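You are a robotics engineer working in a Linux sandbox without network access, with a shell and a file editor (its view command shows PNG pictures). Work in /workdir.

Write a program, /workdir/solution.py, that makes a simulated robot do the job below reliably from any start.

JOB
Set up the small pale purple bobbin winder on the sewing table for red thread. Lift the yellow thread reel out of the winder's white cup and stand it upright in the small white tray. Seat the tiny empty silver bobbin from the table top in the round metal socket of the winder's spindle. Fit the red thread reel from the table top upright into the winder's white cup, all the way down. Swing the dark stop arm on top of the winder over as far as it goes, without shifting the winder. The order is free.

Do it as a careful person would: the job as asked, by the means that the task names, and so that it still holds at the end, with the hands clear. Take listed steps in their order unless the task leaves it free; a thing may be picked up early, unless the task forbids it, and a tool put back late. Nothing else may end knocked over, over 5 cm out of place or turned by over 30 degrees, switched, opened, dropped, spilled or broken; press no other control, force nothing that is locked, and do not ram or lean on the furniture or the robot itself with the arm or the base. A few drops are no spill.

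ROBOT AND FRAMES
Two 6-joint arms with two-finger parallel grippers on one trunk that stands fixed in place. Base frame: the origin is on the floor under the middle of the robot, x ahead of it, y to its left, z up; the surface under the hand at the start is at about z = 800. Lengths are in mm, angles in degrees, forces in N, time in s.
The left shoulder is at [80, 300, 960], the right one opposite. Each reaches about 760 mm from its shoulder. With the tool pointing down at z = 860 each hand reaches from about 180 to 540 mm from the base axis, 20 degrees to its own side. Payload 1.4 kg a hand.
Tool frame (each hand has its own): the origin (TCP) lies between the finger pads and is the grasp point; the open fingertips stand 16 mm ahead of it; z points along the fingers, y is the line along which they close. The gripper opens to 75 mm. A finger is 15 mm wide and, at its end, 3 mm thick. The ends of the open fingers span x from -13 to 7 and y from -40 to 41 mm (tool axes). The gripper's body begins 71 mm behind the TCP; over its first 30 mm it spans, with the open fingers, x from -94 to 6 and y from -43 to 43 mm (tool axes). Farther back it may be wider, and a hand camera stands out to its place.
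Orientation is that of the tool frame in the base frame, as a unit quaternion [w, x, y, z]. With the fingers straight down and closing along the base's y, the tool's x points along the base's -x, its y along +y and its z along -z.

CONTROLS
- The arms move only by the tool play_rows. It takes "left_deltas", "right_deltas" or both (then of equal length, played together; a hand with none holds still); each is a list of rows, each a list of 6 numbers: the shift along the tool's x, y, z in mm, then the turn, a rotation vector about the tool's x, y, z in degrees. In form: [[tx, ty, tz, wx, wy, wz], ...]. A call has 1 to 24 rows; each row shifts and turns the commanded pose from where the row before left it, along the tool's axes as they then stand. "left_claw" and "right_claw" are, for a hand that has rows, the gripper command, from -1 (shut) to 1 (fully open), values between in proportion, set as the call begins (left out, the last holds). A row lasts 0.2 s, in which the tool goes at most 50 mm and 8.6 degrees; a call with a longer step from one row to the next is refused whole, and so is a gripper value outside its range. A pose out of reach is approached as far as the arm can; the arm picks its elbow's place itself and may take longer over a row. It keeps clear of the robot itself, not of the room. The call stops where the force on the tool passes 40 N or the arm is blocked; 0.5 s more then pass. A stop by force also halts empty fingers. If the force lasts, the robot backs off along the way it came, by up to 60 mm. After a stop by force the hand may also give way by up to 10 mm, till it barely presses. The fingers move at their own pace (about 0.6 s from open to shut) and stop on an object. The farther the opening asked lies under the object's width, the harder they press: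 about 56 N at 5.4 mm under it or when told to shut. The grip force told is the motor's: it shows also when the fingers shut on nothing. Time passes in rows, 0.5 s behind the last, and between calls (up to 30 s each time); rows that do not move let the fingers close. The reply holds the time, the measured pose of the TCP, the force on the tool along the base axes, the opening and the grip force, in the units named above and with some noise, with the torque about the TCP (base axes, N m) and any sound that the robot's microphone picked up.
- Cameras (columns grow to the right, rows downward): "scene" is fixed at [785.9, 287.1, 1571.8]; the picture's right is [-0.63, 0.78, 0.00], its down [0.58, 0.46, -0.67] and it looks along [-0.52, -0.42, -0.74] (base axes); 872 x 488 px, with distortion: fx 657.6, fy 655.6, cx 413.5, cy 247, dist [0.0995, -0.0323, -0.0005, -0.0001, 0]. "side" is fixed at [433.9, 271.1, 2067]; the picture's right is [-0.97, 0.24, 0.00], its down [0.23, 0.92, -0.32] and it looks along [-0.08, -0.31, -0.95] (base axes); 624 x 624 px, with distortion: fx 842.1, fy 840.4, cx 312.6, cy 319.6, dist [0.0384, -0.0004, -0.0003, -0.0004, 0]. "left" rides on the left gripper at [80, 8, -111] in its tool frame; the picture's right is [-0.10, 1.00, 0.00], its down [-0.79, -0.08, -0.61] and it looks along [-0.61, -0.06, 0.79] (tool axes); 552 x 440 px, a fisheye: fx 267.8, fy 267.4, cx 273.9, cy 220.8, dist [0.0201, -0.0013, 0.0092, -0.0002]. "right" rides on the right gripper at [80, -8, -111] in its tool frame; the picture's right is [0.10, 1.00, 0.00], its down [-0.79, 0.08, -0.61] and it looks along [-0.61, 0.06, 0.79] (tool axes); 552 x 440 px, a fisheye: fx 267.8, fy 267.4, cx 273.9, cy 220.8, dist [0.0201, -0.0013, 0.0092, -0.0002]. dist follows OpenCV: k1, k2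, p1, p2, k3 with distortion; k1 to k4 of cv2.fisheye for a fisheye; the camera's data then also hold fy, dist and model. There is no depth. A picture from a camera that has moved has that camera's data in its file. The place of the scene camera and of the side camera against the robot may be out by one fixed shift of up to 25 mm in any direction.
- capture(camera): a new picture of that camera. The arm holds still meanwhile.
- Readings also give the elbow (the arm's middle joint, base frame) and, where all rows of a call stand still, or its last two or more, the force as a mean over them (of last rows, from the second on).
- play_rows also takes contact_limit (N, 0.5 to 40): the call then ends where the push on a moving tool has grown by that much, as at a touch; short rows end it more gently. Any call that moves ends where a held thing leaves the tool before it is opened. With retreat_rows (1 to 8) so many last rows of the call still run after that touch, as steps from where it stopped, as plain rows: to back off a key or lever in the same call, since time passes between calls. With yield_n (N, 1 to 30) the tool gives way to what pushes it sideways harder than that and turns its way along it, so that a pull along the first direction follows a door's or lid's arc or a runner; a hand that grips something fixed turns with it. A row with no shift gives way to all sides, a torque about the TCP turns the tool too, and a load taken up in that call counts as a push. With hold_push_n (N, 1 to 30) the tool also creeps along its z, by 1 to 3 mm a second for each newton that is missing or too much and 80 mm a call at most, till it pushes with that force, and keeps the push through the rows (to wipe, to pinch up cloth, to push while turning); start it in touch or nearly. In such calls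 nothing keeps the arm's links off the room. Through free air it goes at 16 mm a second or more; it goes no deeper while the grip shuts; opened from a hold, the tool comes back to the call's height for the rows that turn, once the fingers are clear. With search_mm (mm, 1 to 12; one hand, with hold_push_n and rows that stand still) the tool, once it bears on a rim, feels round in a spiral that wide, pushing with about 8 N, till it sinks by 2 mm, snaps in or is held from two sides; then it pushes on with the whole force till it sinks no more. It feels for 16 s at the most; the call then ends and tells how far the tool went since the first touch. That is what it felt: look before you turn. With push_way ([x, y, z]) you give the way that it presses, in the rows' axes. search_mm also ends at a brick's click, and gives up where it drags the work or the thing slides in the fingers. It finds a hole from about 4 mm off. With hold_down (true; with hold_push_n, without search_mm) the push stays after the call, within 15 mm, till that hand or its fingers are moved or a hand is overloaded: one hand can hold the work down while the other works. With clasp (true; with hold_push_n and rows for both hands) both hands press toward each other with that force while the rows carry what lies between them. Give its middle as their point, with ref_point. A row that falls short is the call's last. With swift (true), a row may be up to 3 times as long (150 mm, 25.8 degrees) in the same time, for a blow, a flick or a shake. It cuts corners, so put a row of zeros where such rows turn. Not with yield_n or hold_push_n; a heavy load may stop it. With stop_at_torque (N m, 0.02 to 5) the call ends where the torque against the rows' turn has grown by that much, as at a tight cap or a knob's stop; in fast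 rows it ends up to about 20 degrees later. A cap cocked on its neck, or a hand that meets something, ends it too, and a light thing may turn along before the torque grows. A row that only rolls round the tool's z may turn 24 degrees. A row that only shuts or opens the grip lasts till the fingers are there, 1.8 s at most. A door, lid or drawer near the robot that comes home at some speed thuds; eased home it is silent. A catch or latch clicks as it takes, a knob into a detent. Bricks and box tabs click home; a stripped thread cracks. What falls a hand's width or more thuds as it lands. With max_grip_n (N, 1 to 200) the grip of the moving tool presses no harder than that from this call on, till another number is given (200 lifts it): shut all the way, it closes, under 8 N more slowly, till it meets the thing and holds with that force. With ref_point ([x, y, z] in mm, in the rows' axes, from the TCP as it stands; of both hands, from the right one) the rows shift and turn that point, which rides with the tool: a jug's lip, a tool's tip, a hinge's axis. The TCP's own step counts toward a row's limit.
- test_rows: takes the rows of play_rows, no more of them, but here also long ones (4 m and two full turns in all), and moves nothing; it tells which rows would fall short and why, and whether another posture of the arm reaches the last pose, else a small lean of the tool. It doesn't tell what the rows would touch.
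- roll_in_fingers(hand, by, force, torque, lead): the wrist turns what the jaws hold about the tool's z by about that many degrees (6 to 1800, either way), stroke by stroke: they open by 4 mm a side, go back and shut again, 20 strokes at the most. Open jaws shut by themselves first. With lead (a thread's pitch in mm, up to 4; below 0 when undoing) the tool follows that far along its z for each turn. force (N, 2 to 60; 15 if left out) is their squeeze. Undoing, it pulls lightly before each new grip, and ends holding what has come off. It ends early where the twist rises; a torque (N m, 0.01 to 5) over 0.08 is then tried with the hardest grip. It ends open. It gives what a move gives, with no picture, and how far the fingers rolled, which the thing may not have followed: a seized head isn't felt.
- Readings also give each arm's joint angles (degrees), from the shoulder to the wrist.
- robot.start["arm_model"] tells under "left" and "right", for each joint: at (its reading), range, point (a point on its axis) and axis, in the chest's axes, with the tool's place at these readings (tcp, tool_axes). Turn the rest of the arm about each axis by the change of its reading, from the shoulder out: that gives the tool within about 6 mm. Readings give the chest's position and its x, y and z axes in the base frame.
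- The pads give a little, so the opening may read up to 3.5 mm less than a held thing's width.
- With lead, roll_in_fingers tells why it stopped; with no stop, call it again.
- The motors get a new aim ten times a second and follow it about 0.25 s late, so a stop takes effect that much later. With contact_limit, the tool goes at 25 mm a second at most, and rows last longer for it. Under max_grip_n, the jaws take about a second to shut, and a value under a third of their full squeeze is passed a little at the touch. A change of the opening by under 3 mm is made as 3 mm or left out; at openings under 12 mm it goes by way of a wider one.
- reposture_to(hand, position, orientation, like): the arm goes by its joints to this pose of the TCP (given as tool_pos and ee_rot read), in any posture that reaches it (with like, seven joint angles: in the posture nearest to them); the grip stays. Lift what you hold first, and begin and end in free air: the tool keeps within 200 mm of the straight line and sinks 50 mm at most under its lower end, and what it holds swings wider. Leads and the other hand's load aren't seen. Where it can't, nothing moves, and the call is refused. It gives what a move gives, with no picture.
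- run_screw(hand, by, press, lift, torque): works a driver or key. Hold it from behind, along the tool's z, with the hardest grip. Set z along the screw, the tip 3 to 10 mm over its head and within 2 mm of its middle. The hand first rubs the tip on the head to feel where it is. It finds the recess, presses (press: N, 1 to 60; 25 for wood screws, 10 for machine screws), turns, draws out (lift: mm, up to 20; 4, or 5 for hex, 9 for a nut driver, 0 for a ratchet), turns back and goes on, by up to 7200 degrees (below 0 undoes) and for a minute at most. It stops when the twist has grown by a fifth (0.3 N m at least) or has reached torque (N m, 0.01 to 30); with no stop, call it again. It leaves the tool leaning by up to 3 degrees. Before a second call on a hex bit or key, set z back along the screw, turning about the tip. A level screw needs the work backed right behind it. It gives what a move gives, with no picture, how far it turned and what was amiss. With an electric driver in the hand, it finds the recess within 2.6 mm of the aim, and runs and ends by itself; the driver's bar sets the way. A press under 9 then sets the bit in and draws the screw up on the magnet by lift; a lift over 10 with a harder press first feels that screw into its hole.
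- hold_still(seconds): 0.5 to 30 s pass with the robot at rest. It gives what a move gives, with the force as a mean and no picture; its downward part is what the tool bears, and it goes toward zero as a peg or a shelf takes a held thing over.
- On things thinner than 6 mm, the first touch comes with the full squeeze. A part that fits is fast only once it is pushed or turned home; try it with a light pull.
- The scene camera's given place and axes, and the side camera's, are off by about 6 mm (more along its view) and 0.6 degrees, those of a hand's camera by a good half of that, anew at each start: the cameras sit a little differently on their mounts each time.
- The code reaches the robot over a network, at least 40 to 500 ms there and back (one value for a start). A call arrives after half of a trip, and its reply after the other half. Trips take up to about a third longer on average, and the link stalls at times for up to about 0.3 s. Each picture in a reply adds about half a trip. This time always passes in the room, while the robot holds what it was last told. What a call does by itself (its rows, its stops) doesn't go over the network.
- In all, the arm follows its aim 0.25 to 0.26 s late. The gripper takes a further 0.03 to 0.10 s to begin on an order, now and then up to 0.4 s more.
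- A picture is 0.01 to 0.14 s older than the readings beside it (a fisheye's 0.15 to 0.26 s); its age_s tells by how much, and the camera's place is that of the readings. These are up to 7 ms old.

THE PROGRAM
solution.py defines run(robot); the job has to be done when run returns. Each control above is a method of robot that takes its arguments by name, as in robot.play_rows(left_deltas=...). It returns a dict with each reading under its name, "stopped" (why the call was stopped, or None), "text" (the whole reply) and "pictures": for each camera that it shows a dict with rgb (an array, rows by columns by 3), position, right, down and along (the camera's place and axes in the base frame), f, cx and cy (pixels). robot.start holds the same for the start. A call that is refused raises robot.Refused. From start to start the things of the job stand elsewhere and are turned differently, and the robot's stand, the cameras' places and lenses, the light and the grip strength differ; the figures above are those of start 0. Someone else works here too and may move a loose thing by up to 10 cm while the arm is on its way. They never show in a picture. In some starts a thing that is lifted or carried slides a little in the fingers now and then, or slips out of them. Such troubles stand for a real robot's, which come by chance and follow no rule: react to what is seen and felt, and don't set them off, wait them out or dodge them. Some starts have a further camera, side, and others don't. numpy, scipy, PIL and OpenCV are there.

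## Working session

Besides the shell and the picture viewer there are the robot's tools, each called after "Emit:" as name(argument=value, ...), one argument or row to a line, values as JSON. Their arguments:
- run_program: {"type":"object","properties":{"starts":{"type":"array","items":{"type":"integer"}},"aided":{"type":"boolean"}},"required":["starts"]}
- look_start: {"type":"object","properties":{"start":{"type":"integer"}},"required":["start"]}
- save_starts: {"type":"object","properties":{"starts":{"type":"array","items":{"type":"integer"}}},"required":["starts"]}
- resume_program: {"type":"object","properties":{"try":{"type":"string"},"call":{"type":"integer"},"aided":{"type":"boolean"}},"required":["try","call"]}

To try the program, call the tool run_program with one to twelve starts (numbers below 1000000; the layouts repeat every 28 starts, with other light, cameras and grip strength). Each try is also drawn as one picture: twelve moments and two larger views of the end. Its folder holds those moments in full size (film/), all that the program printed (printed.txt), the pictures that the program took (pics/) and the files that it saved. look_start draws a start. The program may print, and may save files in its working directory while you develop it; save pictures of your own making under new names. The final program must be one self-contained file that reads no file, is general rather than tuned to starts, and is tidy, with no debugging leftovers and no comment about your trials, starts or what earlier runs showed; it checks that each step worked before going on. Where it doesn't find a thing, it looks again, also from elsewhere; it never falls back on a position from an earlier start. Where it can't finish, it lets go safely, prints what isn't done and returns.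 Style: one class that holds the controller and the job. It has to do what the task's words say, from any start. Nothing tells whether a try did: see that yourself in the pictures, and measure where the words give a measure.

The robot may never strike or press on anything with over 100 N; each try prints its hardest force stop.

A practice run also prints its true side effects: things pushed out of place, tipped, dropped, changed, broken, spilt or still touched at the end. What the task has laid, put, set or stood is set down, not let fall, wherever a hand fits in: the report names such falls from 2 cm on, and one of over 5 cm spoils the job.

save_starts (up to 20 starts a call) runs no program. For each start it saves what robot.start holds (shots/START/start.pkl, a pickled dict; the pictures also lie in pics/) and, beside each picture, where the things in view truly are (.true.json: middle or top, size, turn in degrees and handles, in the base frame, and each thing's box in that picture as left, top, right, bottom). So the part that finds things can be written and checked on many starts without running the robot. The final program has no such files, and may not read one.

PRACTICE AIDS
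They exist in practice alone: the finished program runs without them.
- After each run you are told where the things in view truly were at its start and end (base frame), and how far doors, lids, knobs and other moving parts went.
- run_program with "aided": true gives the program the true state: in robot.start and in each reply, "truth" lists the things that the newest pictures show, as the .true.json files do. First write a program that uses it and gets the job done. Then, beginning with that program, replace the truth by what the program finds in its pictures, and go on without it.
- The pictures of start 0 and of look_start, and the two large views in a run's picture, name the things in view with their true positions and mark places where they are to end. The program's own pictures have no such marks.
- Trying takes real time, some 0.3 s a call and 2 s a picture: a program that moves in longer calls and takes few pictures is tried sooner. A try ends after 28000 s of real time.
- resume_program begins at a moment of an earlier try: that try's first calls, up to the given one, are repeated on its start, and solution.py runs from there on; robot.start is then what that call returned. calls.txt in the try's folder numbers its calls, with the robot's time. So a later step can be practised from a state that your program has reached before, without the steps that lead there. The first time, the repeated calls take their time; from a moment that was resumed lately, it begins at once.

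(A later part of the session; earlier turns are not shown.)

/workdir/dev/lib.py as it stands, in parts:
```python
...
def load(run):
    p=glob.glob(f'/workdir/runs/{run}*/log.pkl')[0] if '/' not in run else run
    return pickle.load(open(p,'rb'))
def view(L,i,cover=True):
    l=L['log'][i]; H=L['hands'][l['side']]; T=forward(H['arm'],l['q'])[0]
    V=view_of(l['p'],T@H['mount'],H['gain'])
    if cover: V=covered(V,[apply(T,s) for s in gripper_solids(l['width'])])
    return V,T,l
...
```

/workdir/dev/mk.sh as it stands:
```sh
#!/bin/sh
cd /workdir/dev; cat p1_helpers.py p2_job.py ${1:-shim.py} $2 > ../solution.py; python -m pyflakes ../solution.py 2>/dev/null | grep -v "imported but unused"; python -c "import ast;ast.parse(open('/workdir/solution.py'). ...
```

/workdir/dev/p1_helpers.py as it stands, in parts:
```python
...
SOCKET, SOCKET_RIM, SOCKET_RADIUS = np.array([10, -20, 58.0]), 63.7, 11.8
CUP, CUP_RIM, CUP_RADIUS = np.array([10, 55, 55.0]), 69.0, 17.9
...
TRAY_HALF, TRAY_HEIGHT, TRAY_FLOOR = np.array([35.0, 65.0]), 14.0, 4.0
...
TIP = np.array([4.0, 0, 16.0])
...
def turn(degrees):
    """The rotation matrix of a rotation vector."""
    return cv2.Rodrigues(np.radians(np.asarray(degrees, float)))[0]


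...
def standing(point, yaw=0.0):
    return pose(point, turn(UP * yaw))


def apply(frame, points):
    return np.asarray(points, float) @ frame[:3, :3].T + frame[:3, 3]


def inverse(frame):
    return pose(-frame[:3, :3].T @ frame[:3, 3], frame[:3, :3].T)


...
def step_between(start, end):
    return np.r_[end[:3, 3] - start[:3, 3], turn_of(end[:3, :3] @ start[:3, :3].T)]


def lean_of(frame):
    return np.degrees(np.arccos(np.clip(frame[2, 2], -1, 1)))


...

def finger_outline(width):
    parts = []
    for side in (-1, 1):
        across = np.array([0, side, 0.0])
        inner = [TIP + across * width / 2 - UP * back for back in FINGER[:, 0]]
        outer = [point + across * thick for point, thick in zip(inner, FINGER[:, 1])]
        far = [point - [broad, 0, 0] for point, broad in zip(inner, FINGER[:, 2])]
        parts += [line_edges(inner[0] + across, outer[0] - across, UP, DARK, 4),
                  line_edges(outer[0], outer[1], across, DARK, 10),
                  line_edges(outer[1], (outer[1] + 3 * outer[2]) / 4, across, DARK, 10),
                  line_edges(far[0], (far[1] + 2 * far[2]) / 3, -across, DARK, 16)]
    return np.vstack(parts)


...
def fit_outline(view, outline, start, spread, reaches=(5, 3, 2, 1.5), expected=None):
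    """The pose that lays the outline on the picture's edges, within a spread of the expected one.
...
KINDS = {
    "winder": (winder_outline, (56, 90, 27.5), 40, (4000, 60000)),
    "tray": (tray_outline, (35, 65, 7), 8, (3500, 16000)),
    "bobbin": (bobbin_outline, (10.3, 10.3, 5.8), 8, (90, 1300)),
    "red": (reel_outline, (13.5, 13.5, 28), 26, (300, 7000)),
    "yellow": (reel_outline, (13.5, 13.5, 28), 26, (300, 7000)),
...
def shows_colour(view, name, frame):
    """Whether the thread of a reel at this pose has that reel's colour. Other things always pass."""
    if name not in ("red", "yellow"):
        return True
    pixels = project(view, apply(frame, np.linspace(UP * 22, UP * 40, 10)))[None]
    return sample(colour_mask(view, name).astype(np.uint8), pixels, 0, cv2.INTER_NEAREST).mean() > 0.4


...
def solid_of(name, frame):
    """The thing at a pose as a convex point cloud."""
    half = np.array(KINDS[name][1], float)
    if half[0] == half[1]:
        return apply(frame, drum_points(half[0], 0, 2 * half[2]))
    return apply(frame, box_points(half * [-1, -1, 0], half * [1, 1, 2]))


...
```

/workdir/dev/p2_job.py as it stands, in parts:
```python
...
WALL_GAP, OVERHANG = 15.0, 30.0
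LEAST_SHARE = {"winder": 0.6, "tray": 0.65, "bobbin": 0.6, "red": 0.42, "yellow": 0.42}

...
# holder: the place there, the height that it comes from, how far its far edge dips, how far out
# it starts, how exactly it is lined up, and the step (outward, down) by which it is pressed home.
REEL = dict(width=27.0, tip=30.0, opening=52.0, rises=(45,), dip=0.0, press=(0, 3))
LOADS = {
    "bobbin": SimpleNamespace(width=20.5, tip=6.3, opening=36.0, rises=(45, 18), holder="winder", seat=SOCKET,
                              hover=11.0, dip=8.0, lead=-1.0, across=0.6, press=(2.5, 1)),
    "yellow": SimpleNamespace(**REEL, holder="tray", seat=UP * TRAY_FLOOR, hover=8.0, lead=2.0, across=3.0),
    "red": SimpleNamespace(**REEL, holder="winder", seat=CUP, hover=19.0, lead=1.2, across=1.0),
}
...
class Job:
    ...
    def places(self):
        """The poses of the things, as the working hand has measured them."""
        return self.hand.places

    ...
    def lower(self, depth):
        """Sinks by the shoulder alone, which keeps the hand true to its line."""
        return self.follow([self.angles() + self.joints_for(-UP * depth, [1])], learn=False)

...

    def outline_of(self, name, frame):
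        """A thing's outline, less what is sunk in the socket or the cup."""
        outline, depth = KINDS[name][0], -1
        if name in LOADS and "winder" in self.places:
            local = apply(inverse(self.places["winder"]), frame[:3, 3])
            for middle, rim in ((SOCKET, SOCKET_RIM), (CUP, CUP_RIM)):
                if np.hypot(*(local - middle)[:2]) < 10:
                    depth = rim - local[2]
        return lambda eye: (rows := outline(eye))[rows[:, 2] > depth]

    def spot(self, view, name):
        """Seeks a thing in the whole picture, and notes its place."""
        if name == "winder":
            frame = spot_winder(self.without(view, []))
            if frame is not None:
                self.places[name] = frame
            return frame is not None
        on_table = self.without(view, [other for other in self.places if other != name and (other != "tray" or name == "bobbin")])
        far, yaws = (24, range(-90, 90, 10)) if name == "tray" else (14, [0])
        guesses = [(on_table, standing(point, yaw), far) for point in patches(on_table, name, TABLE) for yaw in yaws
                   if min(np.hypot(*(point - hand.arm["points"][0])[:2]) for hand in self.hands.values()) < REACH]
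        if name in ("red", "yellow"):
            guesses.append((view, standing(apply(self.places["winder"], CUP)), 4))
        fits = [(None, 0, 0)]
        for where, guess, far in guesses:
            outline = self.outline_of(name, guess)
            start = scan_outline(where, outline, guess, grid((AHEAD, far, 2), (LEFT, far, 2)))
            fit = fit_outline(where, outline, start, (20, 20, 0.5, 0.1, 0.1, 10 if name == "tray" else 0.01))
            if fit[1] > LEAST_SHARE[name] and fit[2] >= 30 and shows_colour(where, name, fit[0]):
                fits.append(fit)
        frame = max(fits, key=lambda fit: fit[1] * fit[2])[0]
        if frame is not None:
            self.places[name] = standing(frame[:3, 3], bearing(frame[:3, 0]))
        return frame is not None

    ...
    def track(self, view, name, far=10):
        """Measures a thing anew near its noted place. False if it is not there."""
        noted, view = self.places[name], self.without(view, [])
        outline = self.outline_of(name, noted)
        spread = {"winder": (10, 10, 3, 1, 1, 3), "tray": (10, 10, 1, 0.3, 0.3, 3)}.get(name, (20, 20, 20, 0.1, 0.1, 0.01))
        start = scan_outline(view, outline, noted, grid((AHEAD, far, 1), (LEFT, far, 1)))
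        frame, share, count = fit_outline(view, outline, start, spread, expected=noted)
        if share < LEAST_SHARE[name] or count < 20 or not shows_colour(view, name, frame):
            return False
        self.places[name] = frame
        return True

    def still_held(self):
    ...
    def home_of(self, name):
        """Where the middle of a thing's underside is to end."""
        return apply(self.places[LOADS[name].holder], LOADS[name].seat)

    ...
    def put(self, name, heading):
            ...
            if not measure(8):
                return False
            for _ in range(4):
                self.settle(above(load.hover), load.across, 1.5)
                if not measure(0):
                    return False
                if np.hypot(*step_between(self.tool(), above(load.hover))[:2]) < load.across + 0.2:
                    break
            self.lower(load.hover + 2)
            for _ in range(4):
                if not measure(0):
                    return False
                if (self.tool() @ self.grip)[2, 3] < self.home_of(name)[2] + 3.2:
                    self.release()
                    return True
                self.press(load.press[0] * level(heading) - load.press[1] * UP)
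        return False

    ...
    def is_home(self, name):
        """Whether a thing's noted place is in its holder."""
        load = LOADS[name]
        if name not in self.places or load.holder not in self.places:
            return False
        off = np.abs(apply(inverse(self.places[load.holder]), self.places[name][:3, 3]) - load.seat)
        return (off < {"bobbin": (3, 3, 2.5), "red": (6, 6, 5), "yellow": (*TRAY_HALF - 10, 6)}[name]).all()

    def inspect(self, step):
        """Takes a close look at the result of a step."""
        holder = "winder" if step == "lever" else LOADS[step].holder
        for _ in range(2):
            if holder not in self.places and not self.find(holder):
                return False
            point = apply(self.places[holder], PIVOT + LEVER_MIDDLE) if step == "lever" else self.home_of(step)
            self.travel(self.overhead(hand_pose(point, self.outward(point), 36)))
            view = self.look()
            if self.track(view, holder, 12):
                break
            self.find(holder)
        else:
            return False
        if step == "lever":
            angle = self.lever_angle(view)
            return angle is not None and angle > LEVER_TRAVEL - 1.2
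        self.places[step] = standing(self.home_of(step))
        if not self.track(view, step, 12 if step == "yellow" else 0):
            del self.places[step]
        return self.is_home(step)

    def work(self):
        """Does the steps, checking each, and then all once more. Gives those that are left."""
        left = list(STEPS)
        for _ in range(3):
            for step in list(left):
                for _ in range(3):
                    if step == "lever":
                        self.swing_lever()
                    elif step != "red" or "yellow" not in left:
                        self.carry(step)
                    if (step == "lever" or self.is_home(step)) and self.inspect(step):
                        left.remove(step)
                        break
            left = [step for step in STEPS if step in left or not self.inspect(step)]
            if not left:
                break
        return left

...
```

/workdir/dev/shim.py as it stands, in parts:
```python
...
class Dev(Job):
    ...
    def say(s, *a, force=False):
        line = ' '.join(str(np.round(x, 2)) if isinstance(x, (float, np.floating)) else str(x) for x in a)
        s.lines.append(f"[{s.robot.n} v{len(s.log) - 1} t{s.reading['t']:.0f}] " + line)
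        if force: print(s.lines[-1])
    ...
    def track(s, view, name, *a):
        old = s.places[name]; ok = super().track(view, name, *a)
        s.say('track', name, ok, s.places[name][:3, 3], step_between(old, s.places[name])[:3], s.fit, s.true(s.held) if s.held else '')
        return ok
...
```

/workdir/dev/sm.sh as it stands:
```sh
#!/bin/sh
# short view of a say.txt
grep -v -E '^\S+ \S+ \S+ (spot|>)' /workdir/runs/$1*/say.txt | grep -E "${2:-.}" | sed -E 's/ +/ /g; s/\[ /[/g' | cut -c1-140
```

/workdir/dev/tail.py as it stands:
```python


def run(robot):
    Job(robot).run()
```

```bash
cd /workdir/dev
./sm.sh 014_start1 | head -62; ./sm.sh 014_start0 lever; ./sm.sh 014_start5 'lever|bobbin|me '
```

```text
[17 v5 t19] cal True [-0. -0.1 0.2 -0.1 -0.5 -0.4] -430.0
[17 v5 t19] plan bobbin right [44. -16.2 20. ]
[21 v6 t27] track bobbin True [561.6 34.3 804.5] [-0.8 -2.4 4.5] (0.83, 52) 
[24 v7 t29] track bobbin True [564.9 34.2 804.2] [2.5 0. 0.3] (0.99, 66) 
[27 v8 t32] track bobbin True [565.5 34.3 803.2] [3. -0.1 -1.5] (1.0, 67) 
[30 v9 t34] track bobbin True [564.7 34.3 803.5] [1.1 -0. -0.5] (1.0, 67) 
[34 v10 t38] held bobbin w 18.6 [0.2 0.1 -0.3] (0.96, 47) tip [-1.8 -0. 6.5]
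[34 v10 t38] < pick bobbin True
[37 v11 t43] held bobbin w 18.6 [-0. 0.1 0.7] (0.86, 42) tip [-1.8 -0. 6.3]
[37 v11 t43] track winder True [581. -86.3 802. ] [1. 0.5 2. ] (0.91, 175) me [-2.3 -2.1 26.5] true [-3. -2. 26.] tilt 9
[41 v12 t47] track winder True [581.1 -85.8 802.4] [0.1 0.5 0.4] (0.9, 169) me [-0.5 -1. 10.9] true [-2. -1. 11.] tilt 7
[44 v13 t49] track winder True [581. -85.9 801.7] [-0.2 -0.2 -0.7] (0.9, 163) me [-0. -1.1 4.7] true [-1. -1. 5.] tilt 8
[47 v14 t51] track winder True [580.9 -86.2 801.7] [-0. -0.2 -0. ] (0.9, 162) me [2.3 0. 3. ] true [1. 0. 3.] tilt 8
[50 v14 t57] < release None
[50 v14 t57] < put bobbin True
[50 v14 t57] plan bobbin right [38. 19.9 20. ]
[54 v15 t60] track bobbin True [589.2 -108.1 862.5] [-4.3 -1.7 -0. ] (0.83, 30) 
[57 v16 t63] track bobbin True [587.8 -107.7 862. ] [-1.4 0.4 -0.5] (0.72, 26) 
[60 v17 t66] track bobbin True [581.5 -111. 863.6] [-7.6 -3.5 1.8] (0.75, 27) 
[62 v18 t67] track bobbin True [582.1 -110.8 863.3] [-5.7 -2.7 1.6] (0.78, 28) 
[64 v18 t70] < pick bobbin False
[64 v18 t70] < free_hand None
[64 v18 t70] plan bobbin right [38. 19.9 20. ]
[68 v19 t74] track bobbin True [560.8 -121.6 881. ] [-26.1 -13. 19.1] (0.75, 27) 
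[71 v20 t77] track bobbin False [562.5 -120.8 879.3] [0. 0. 0.] (0.48, 30) 
[71 v20 t77] < pick bobbin False
[71 v20 t77] < free_hand None
[71 v20 t77] plan yellow right [38. 26.8 28.2]
[76 v21 t84] track yellow True [590.1 -31.2 857.8] [-2.7 -0.3 2.4] (0.98, 45) 
[80 v22 t88] track yellow True [590.9 -31.1 857.4] [0.3 -0.3 0.3] (0.85, 41) 
[82 v23 t89] track yellow True [590.9 -31.1 857.4] [0.4 0.1 -0.1] (0.94, 45) 
[86 v24 t94] held yellow w 25.6 [0.4 1.2 -2. ] (0.76, 37) tip [-2.2 0.1 28.3]
[86 v24 t94] < pick yellow True
[89 v25 t98] held yellow w 25.6 [0. -0. -0.] (0.5, 24) tip [-2.2 0.1 28.3]
[89 v25 t98] track tray True [423.2 -104.1 799.3] [2.9 2.3 -0.3] (1.0, 53) me [-2.2 -0.4 27.7]
[92 v26 t101] track tray True [423.4 -104.8 799.7] [0.2 -0.7 0.4] (0.94, 51) me [0.1 1.1 6.4]
[95 v27 t103] track tray True [424.2 -104.2 799.3] [0.7 0.5 -0.4] (0.94, 51) me [-0.9 0.3 3.3]
[98 v28 t105] track tray True [426.8 -102.1 799. ] [2.6 2.2 -0.3] (0.94, 51) me [-0.6 0.3 3.2]
[101 v29 t107] track tray True [428.5 -101.3 798.9] [1.7 0.8 -0. ] (0.93, 50) me [-0.3 0.4 3.1]
[104 v29 t112] < release None
[104 v29 t112] < put yellow True
[107 v30 t115] track tray True [428.2 -102.6 799.4] [-0.3 -1.3 0.5] (0.8, 39) 
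[107 v30 t115] track yellow True [430.2 -101. 804.8] [1.9 1.6 1.4] (0.7, 52) 
[107 v30 t115] < inspect yellow True
[107 v30 t115] plan red right [38. -4.3 26.8]
[111 v31 t121] track red True [583.1 -342.2 799.2] [1.4 -3.5 -0.1] (0.78, 58) 
[114 v32 t125] track red True [583. -341.4 799.6] [-0. 0.7 0.4] (0.78, 58) 
[116 v33 t126] track red True [582.9 -341.5 799.7] [0.3 0.2 -0.1] (0.91, 67) 
[120 v34 t130] held red w 25.3 [-0.1 -0.3 -0.1] (0.73, 36) tip [-2. -0.1 28.7]
[120 v34 t130] < pick red True
[123 v35 t135] held red w 25.5 [-0.2 0.3 -0.4] (0.71, 35) tip [-1.6 -0.1 28.5]
[123 v35 t135] track winder True [579.7 -84.7 803. ] [-1.3 1.5 1.3] (0.83, 90) me [2.1 -0.2 41.1] true [2. 0. 42.] tilt 0
[127 v36 t139] track winder True [579.7 -84.2 802.5] [-0. 0.6 -0.5] (0.88, 105) me [0.8 -0.9 18.3] true [1. -1. 19.] tilt 1
[132 v37 t143] track winder True [580. -83.8 803.2] [0.4 0.4 0.7] (0.87, 103) me [1.7 0.5 17.7] true [2. 1. 18.] tilt 1
[135 v38 t145] track winder True [580. -84.4 802.4] [-0.1 -0.6 -0.7] (0.86, 107) me [-0.8 -0.7 -0. ] true [0. 0. 0.] tilt 3
[138 v38 t151] < release None
[138 v38 t151] < put red True
[141 v39 t153] track winder True [578.7 -84.7 802.5] [-1.2 -0.3 0.1] (0.79, 85) 
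[141 v39 t153] track red True [588.3 -31.2 856.6] [-0.8 -1.1 -1.2] (0.85, 41) 
[141 v39 t153] < inspect red True
[145 v40 t159] track winder True [582.4 -88.5 801.4] [3.6 -3.8 -1.1] (0.83, 179) 
[145 v40 t159] lever 0.36 [-28.2 -77.9 112. ] [1.0, 0.2, 1.2] {'now': 0.0}
[134 v32 t152] lever 0.1 [-31.5 -81.3 106.1] [-1.1, 0.7, 0.9] {'now': 0.0}
[138 v33 t157] lever None [-21.1 -81.7 65.6] [-4.3, -2.5, -0.7] {'now': 0.0}
[141 v34 t160] lever -0.04 [-20.8 -78.8 65.4] [-5.3, -3.0, -0.7] {'now': 0.0}
[144 v35 t162] lever 2.31 [-20.1 -72.1 65.1] [-4.6, -3.2, -0.8] {'now': 1.9}
[147 v36 t164] lever 10.45 [-17.8 -64.1 64.8] [-4.5, -3.8, -0.2] {'now': 10.5}
[150 v37 t166] lever 19.86 [-17.6 -55.9 65. ] [-5.0, -2.6, -0.9] {'now': 19.8}
[153 v38 t168] lever 23.17 [-16. -54.3 64.5] [-5.0, -3.7, 0.0] {'now': 23.2}
[156 v39 t171] lever 24.91 [-15.7 -53.2 64.5] [-5.2, -3.1, -1.6] {'now': 25.0}
[159 v40 t173] lever 24.93 [-15.6 -53.2 64.5] [-2.7, -2.3, 1.3] {'now': 25.0}
[161 v40 t177] < swing_lever None
[164 v41 t180] lever 25.04 [-1.1 -60. 135.4] [-4.1, -1.1, -1.5] {'now': 25.0}
[164 v41 t180] < inspect lever True
[176 v45 t195] lever 24.95 [-1.8 -62.4 128.5] [2.0, 1.1, -0.1] {'now': 25.0}
[176 v45 t195] < inspect lever True
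[17 v5 t23] plan bobbin right [38. 32.8 21.9]
[21 v6 t31] track bobbin True [445.2 -50.2 800.3] [-1. 1.2 0. ] (0.85, 52) 
[24 v7 t34] track bobbin True [444.6 -49.2 800.5] [-0.5 1. 0.2] (0.9, 60) 
[27 v8 t38] track bobbin True [444.7 -48.5 800.6] [0. 1.3 0. ] (0.87, 58) 
[29 v9 t40] track bobbin True [444.9 -48.4 800.5] [0.5 1.1 -0.2] (0.9, 60) 
[33 v10 t45] held bobbin w 18.2 [-0.1 0.3 -0. ] (0.77, 33) tip [-1.9 -0. 4.8]
[33 v10 t45] < pick bobbin True
[36 v11 t50] held bobbin w 18.2 [0.5 -0.2 0.1] (0.74, 32) tip [-2.4 -0. 5. ]
[36 v11 t50] track winder True [535.9 -85. 800.8] [1. -0.2 0.8] (0.88, 182) me [-0.2 2.2 31.7] true [-1. 2. 31.] tilt 8
[44 v12 t60] track winder True [535.3 -84.2 801.4] [-0.6 0.7 0.6] (0.84, 165) me [-0.4 -1.2 11.1] true [-1. -1. 11.] tilt 8
[47 v13 t63] track winder True [535. -83.2 801.7] [-0.3 1. 0.3] (0.85, 166) me [-0.4 -1.1 11.1] true [-1. -1. 11.] tilt 8
[50 v14 t66] track winder True [534.9 -82.9 801.7] [-0.1 0.3 0. ] (0.86, 168) me [-0.4 -1. 11.2] true [-1. -1. 11.] tilt 8
[53 v15 t69] track winder True [534.5 -83.9 801. ] [-0.3 -1. -0.7] (0.88, 164) me [1. -0.5 3.4] true [0. 0. 3.] tilt 8
[56 v16 t72] track winder True [534.6 -83.7 800.9] [0.1 0.1 -0.1] (0.89, 164) me [1.8 -0.2 0.4] true [1. 0. 0.] tilt 8
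[59 v16 t78] < put bobbin True
[62 v17 t81] track bobbin True [544.4 -104.3 860.2] [-0.8 -0.5 1.2] (0.94, 34) 
[62 v17 t81] < inspect bobbin True
[81 v22 t108] track tray True [376.7 -102.1 799.1] [1.5 2.6 -0.4] (1.0, 53) me [-1.1 -1.5 27. ]
[84 v23 t112] track tray True [376.4 -101.6 799.4] [-0.3 0.5 0.3] (1.0, 53) me [1.6 0.3 6.5]
[87 v24 t114] track tray True [376.2 -103.9 799.8] [-0.2 -2.3 0.4] (0.89, 48) me [1.2 1.4 2.2]
[113 v30 t152] track winder True [534. -82. 801.8] [-1.3 1.3 0.6] (0.83, 93) me [2.4 -2.9 44.1] true [2. -2. 45.] tilt 0
[118 v31 t159] track winder True [534.2 -81.6 801.8] [0.2 0.4 -0. ] (0.82, 103) me [1.4 0.3 18.4] true [1. 1. 19.] tilt 0
[121 v32 t162] track winder True [533.8 -81.8 801.6] [-0.4 -0.2 -0.1] (0.76, 100) me [-0.3 -0.3 -0.4] true [0. 0. 0.] tilt 2
[131 v34 t177] lever 0.1 [-30.1 -78.2 106.8] [-2.3, -1.8, 0.2] {'now': 0.0}
[135 v35 t183] lever 0.23 [-26.8 -82.7 63.2] [-3.4, -1.8, -0.6] {'now': 0.0}
[138 v36 t186] lever -0.1 [-23.4 -74.3 64.6] [-4.3, -2.7, -0.6] {'now': 0.0}
[141 v37 t189] lever 7.5 [-23.2 -66.8 63. ] [-4.2, -1.9, -0.9] {'now': 7.3}
[144 v38 t192] lever 15.0 [-22.1 -58.9 63.1] [-3.8, -2.6, -0.3] {'now': 15.0}
[147 v39 t195] lever 22.5 [-21.1 -53. 63.5] [-3.0, -2.4, 0.1] {'now': 22.5}
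[150 v40 t198] lever 25.02 [-20.4 -51.3 63.5] [-4.4, -4.0, -0.7] {'now': 25.0}
[153 v41 t201] lever 25.07 [-20.6 -51.4 63.6] [-5.1, -3.6, -0.9] {'now': 25.0}
[155 v41 t206] < swing_lever None
[158 v42 t210] lever 24.88 [-2.2 -61.5 134.8] [-1.6, -0.3, -0.3] {'now': 25.0}
[158 v42 t210] < inspect lever True
[161 v43 t214] track bobbin True [544.3 -103.9 860.2] [-0.9 -0.3 1.2] (0.86, 31) 
[161 v43 t214] < inspect bobbin True
[170 v46 t228] lever 24.98 [-2.7 -61.1 130.4] [3.0, 1.0, -0.1] {'now': 25.0}
[170 v46 t228] < inspect lever True
```

```bash
cd /workdir/dev; python - <<'EOF'
s=open('p2_job.py').read()
s=s.replace('''# it starts, how exactly it is lined up, and the step (outward, down) by which it is pressed home.
REEL = dict(width=27.0, tip=30.0, opening=52.0, rises=(45,), dip=0.0, press=(0, 3))''','''# it starts, how exactly it is lined up, the step (outward, down) by which it is pressed home, and
# how near the floor it has to be when it is let go.
REEL = dict(width=27.0, tip=30.0, opening=52.0, rises=(45,), dip=0.0, press=(0, 3), down=5.0)''')
s=s.replace("press=(2.5, 1)),","press=(2.5, 1), down=3.2),")
s=s.replace("self.home_of(name)[2] + 3.2:","self.home_of(name)[2] + load.down:").replace("self.lower(load.hover + 2)","self.lower(load.hover + 3)")
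a=s.index("    def outline_of("); b=s.index("    def spot(self")
s=s[:a]+'''    def depth_of(self, name, frame):
        """How deep a thing at this pose is sunk in the socket or the cup."""
        local = apply(inverse(self.places["winder"]), frame[:3, 3])
        return max([0] + [rim - local[2] for middle, rim in ((SOCKET, SOCKET_RIM), (CUP, CUP_RIM))
                          if name in LOADS and np.hypot(*(local - middle)[:2]) < 10])

'''+s[b:]
s=s.replace("outline = self.outline_of(name, guess)","outline = sunk(KINDS[name][0], self.depth_of(name, guess))")
s=s.replace('''        outline = self.outline_of(name, noted)
        spread = {"winder": (10, 10, 3, 1, 1, 3), "tray": (10, 10, 1, 0.3, 0.3, 3)}.get(name, (20, 20, 20, 0.1, 0.1, 0.01))
''','''        depth = self.depth_of(name, noted)
        outline = sunk(KINDS[name][0], depth)
        spread = SPREADS["seated" if name == "bobbin" and depth else name if name in SPREADS else "loose"]
''')
s=s.replace('''LEAST_SHARE = {''','''# How far the pose of a thing that is measured anew may be from the noted one, in shift and in turn.
SPREADS = {"winder": (10, 10, 3, 1, 1, 3), "tray": (10, 10, 1, 0.3, 0.3, 3), "loose": (20, 20, 20, 0.1, 0.1, 0.01),
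           "seated": (0.5, 0.5, 1, 10, 10, 0.01)}
LEAST_SHARE = {''')
s=s.replace('''        return (off < {"bobbin": (3, 3, 2.5), "red": (6, 6, 5), "yellow": (*TRAY_HALF - 10, 6)}[name]).all()''','''        limits = {"bobbin": (3, 3, 2.5), "red": (7, 7, 5), "yellow": (*TRAY_HALF - 10, 6)}[name]
        return (off < limits).all() and lean_of(self.places[name]) < 8''')
s=s.replace('''        self.places[step] = standing(self.home_of(step))
        if not self.track(view, step, 12 if step == "yellow" else 0):
            del self.places[step]
        return self.is_home(step)
''','''        noted, self.places[step] = self.places.get(step), standing(self.home_of(step))
        if self.track(view, step, {"bobbin": 0, "red": 2, "yellow": 16}[step]):
            return self.is_home(step)
        del self.places[step]
        if noted is not None and np.linalg.norm(noted[:3, 3] - self.home_of(step)) > 30:
            self.places[step] = noted
        return False
''')
s=s.replace('''if (step == "lever" or self.is_home(step)) and self.inspect(step):''','''if self.inspect(step):''')
open('p2_job.py','w').write(s)
s=open('p1_helpers.py').read()
s=s.replace('''def finger_outline(width):''','''def sunk(outline, depth):
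    """The outline of a thing that stands so deep in a hole."""
    return lambda eye: (rows := outline(eye))[rows[:, 2] >= depth]


def finger_outline(width):''')
open('p1_helpers.py','w').write(s)
s=open('shim.py').read()
s=s.replace("step_between(old, s.places[name])[:3], s.fit,","step_between(old, s.places[name])[:3], s.fit, 'lean %.0f' % lean_of(s.places[name]) if name == 'bobbin' else '',")
open('shim.py','w').write(s)
EOF
./mk.sh
cat > u11.py <<'EOF'
exec(open('lib.py').read())
S=pickle.load(open('/workdir/shots/0/start.pkl','rb'))
class R: start=S
for run in ('013_start0','014_start1','014_start5','012_start8'):
    L=load(run); out={True:[],False:[]}
    for i in range(6,len(L['log'])-1):
        V,T,l=view(L,i); j=Job(R); j.hand.places.update(l['places'])
        b=[t for t in l['truth'] if t['name']=='empty bobbin']; sp=[t for t in l['truth'] if t['name']=='winder spindle']
        if not sp or np.linalg.norm(V['eye'][:3,3]-j.home_of('bobbin'))>240 or not j.track(V,'winder',12): continue
        seated=bool(b) and abs(b[0]['centre'][2]-864)<1 and not l['held']=='bobbin'
        if l['held']=='bobbin' and apply(T,TIP)[2]<885: continue
        j.places['bobbin']=standing(j.home_of('bobbin')); F=j.places['bobbin']
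        f,sh,c=fit_outline(V,sunk(bobbin_outline,5.7),F,SPREADS['seated'])
        out[seated].append(f"{i}:{sh:.2f}/{c} z{(f-F)[2,3]:.1f} l{lean_of(f):.0f}")
    print(run,'SEATED',' | '.join(out[True][:14])); print('   EMPTY',' | '.join(out[False][:14]))
EOF
python u11.py
```

```text
013_start0 SEATED 14:0.92/33 z0.3 l2 | 15:0.89/32 z0.4 l2 | 16:0.89/32 z-0.1 l3 | 17:0.86/31 z-0.2 l2 | 18:0.94/34 z0.0 l2 | 27:0.86/31 z0.4 l2 | 28:0.94/34 z0.1 l2 | 29:0.86/31 z0.2 l3 | 30:0.89/32 z0.4 l2 | 31:0.92/33 z-0.1 l3 | 32:0.94/34 z-0.4 l4 | 33:0.94/34 z-0.3 l4 | 34:0.92/33 z-0.6 l3 | 35:0.94/34 z0.1 l3
   EMPTY 11:0.56/20 z-1.8 l12Traceback (most recent call last):
  File "/workdir/dev/u11.py", line 9, in <module>
    if not sp or np.linalg.norm(V['eye'][:3,3]-j.home_of('bobbin'))>240 or not j.track(V,'winder',12): continue
                                               ~~~~~~~~~^^^^^^^^^^
  File "<string>", line 322, in home_of
KeyError: 'winder'
```

```bash
cd /workdir/dev; sed -i "s/    if not sp or np.linalg/    if not sp or 'winder' not in j.places or np.linalg/" u11.py; python u11.py | cut -c1-330
```

```text
013_start0 SEATED 14:0.92/33 z0.3 l2 | 15:0.89/32 z0.4 l2 | 16:0.89/32 z-0.1 l3 | 17:0.86/31 z-0.2 l2 | 18:0.94/34 z0.0 l2 | 27:0.86/31 z0.4 l2 | 28:0.94/34 z0.1 l2 | 29:0.86/31 z0.2 l3 | 30:0.89/32 z0.4 l2 | 31:0.92/33 z-0.1 l3 | 32:0.94/34 z-0.4 l4 | 33:0.94/34 z-0.3 l4 | 34:0.92/33 z-0.6 l3 | 35:0.94/34 z0.1 l3
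   EMPTY 11:0.56/20 z-1.8 l12
014_start1 SEATED 15:0.86/31 z0.1 l2 | 16:0.89/32 z-0.3 l2 | 17:0.92/33 z-0.3 l3 | 18:0.89/32 z-0.4 l3 | 19:0.92/33 z-0.1 l2 | 20:0.86/31 z-0.4 l3 | 21:0.94/34 z0.3 l2 | 22:0.86/31 z-0.2 l3 | 23:0.86/31 z-0.2 l3 | 24:0.97/35 z0.1 l2 | 35:0.92/33 z0.2 l3 | 36:0.97/35 z-0.0 l2 | 37:0.97/35 z-0.0 l2 | 38:0.78/28 z0.5 l5
   EMPTY 9:1.00/36 z-3.7 l3 | 11:0.36/13 z1.1 l4
014_start5 SEATED 17:0.97/35 z0.4 l2 | 18:0.86/31 z0.4 l3 | 19:0.89/32 z-0.2 l3 | 20:0.89/32 z-0.2 l3 | 21:0.97/35 z0.1 l3 | 30:0.89/32 z0.4 l3 | 31:0.97/35 z0.1 l3 | 32:0.78/28 z-0.1 l3 | 33:0.94/34 z0.6 l2 | 34:0.92/33 z-0.2 l3 | 35:0.92/33 z-0.5 l3 | 36:0.97/35 z-0.4 l3 | 37:0.89/32 z-0.6 l3 | 38:0.92/33 z-0.6 l3
   EMPTY 6:0.89/32 z-4.0 l10 | 7:0.89/32 z-3.7 l3 | 8:0.00/0 z0.0 l0 | 9:0.00/0 z0.0 l0 | 11:0.39/14 z-1.8 l9
012_start8 SEATED 
   EMPTY 11:0.28/10 z1.4 l2 | 16:0.39/14 z1.7 l5 | 21:0.31/11 z1.4 l4 | 26:0.67/24 z-1.6 l14 | 31:0.58/21 z-1.7 l13 | 36:0.31/11 z1.3 l2 | 41:0.47/17 z-1.1 l7 | 46:0.42/15 z-0.7 l4 | 51:0.47/17 z-1.1 l3
```

```bash
cd /workdir/dev; python - <<'EOF'
s=open('p2_job.py').read()
s=s.replace('''        spread = SPREADS["seated" if name == "bobbin" and depth else name if name in SPREADS else "loose"]
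''','''        seated = name == "bobbin" and depth > 0
        spread = SPREADS["seated"] if seated else SPREADS.get(name, SPREADS["loose"])
''')
s=s.replace('''        if share < LEAST_SHARE[name] or count < 20 or not shows_colour(view, name, frame):
            return False
''','''        if share < LEAST_SHARE[name] or count < 20 or not shows_colour(view, name, frame):
            return False
        if seated and solid_of(name, frame)[:, 2].min() < self.home_of(name)[2] - 2:
            return False  # That is the ring of the empty socket.
''')
open('p2_job.py','w').write(s)
EOF
./mk.sh
```

```text
(no output)
```

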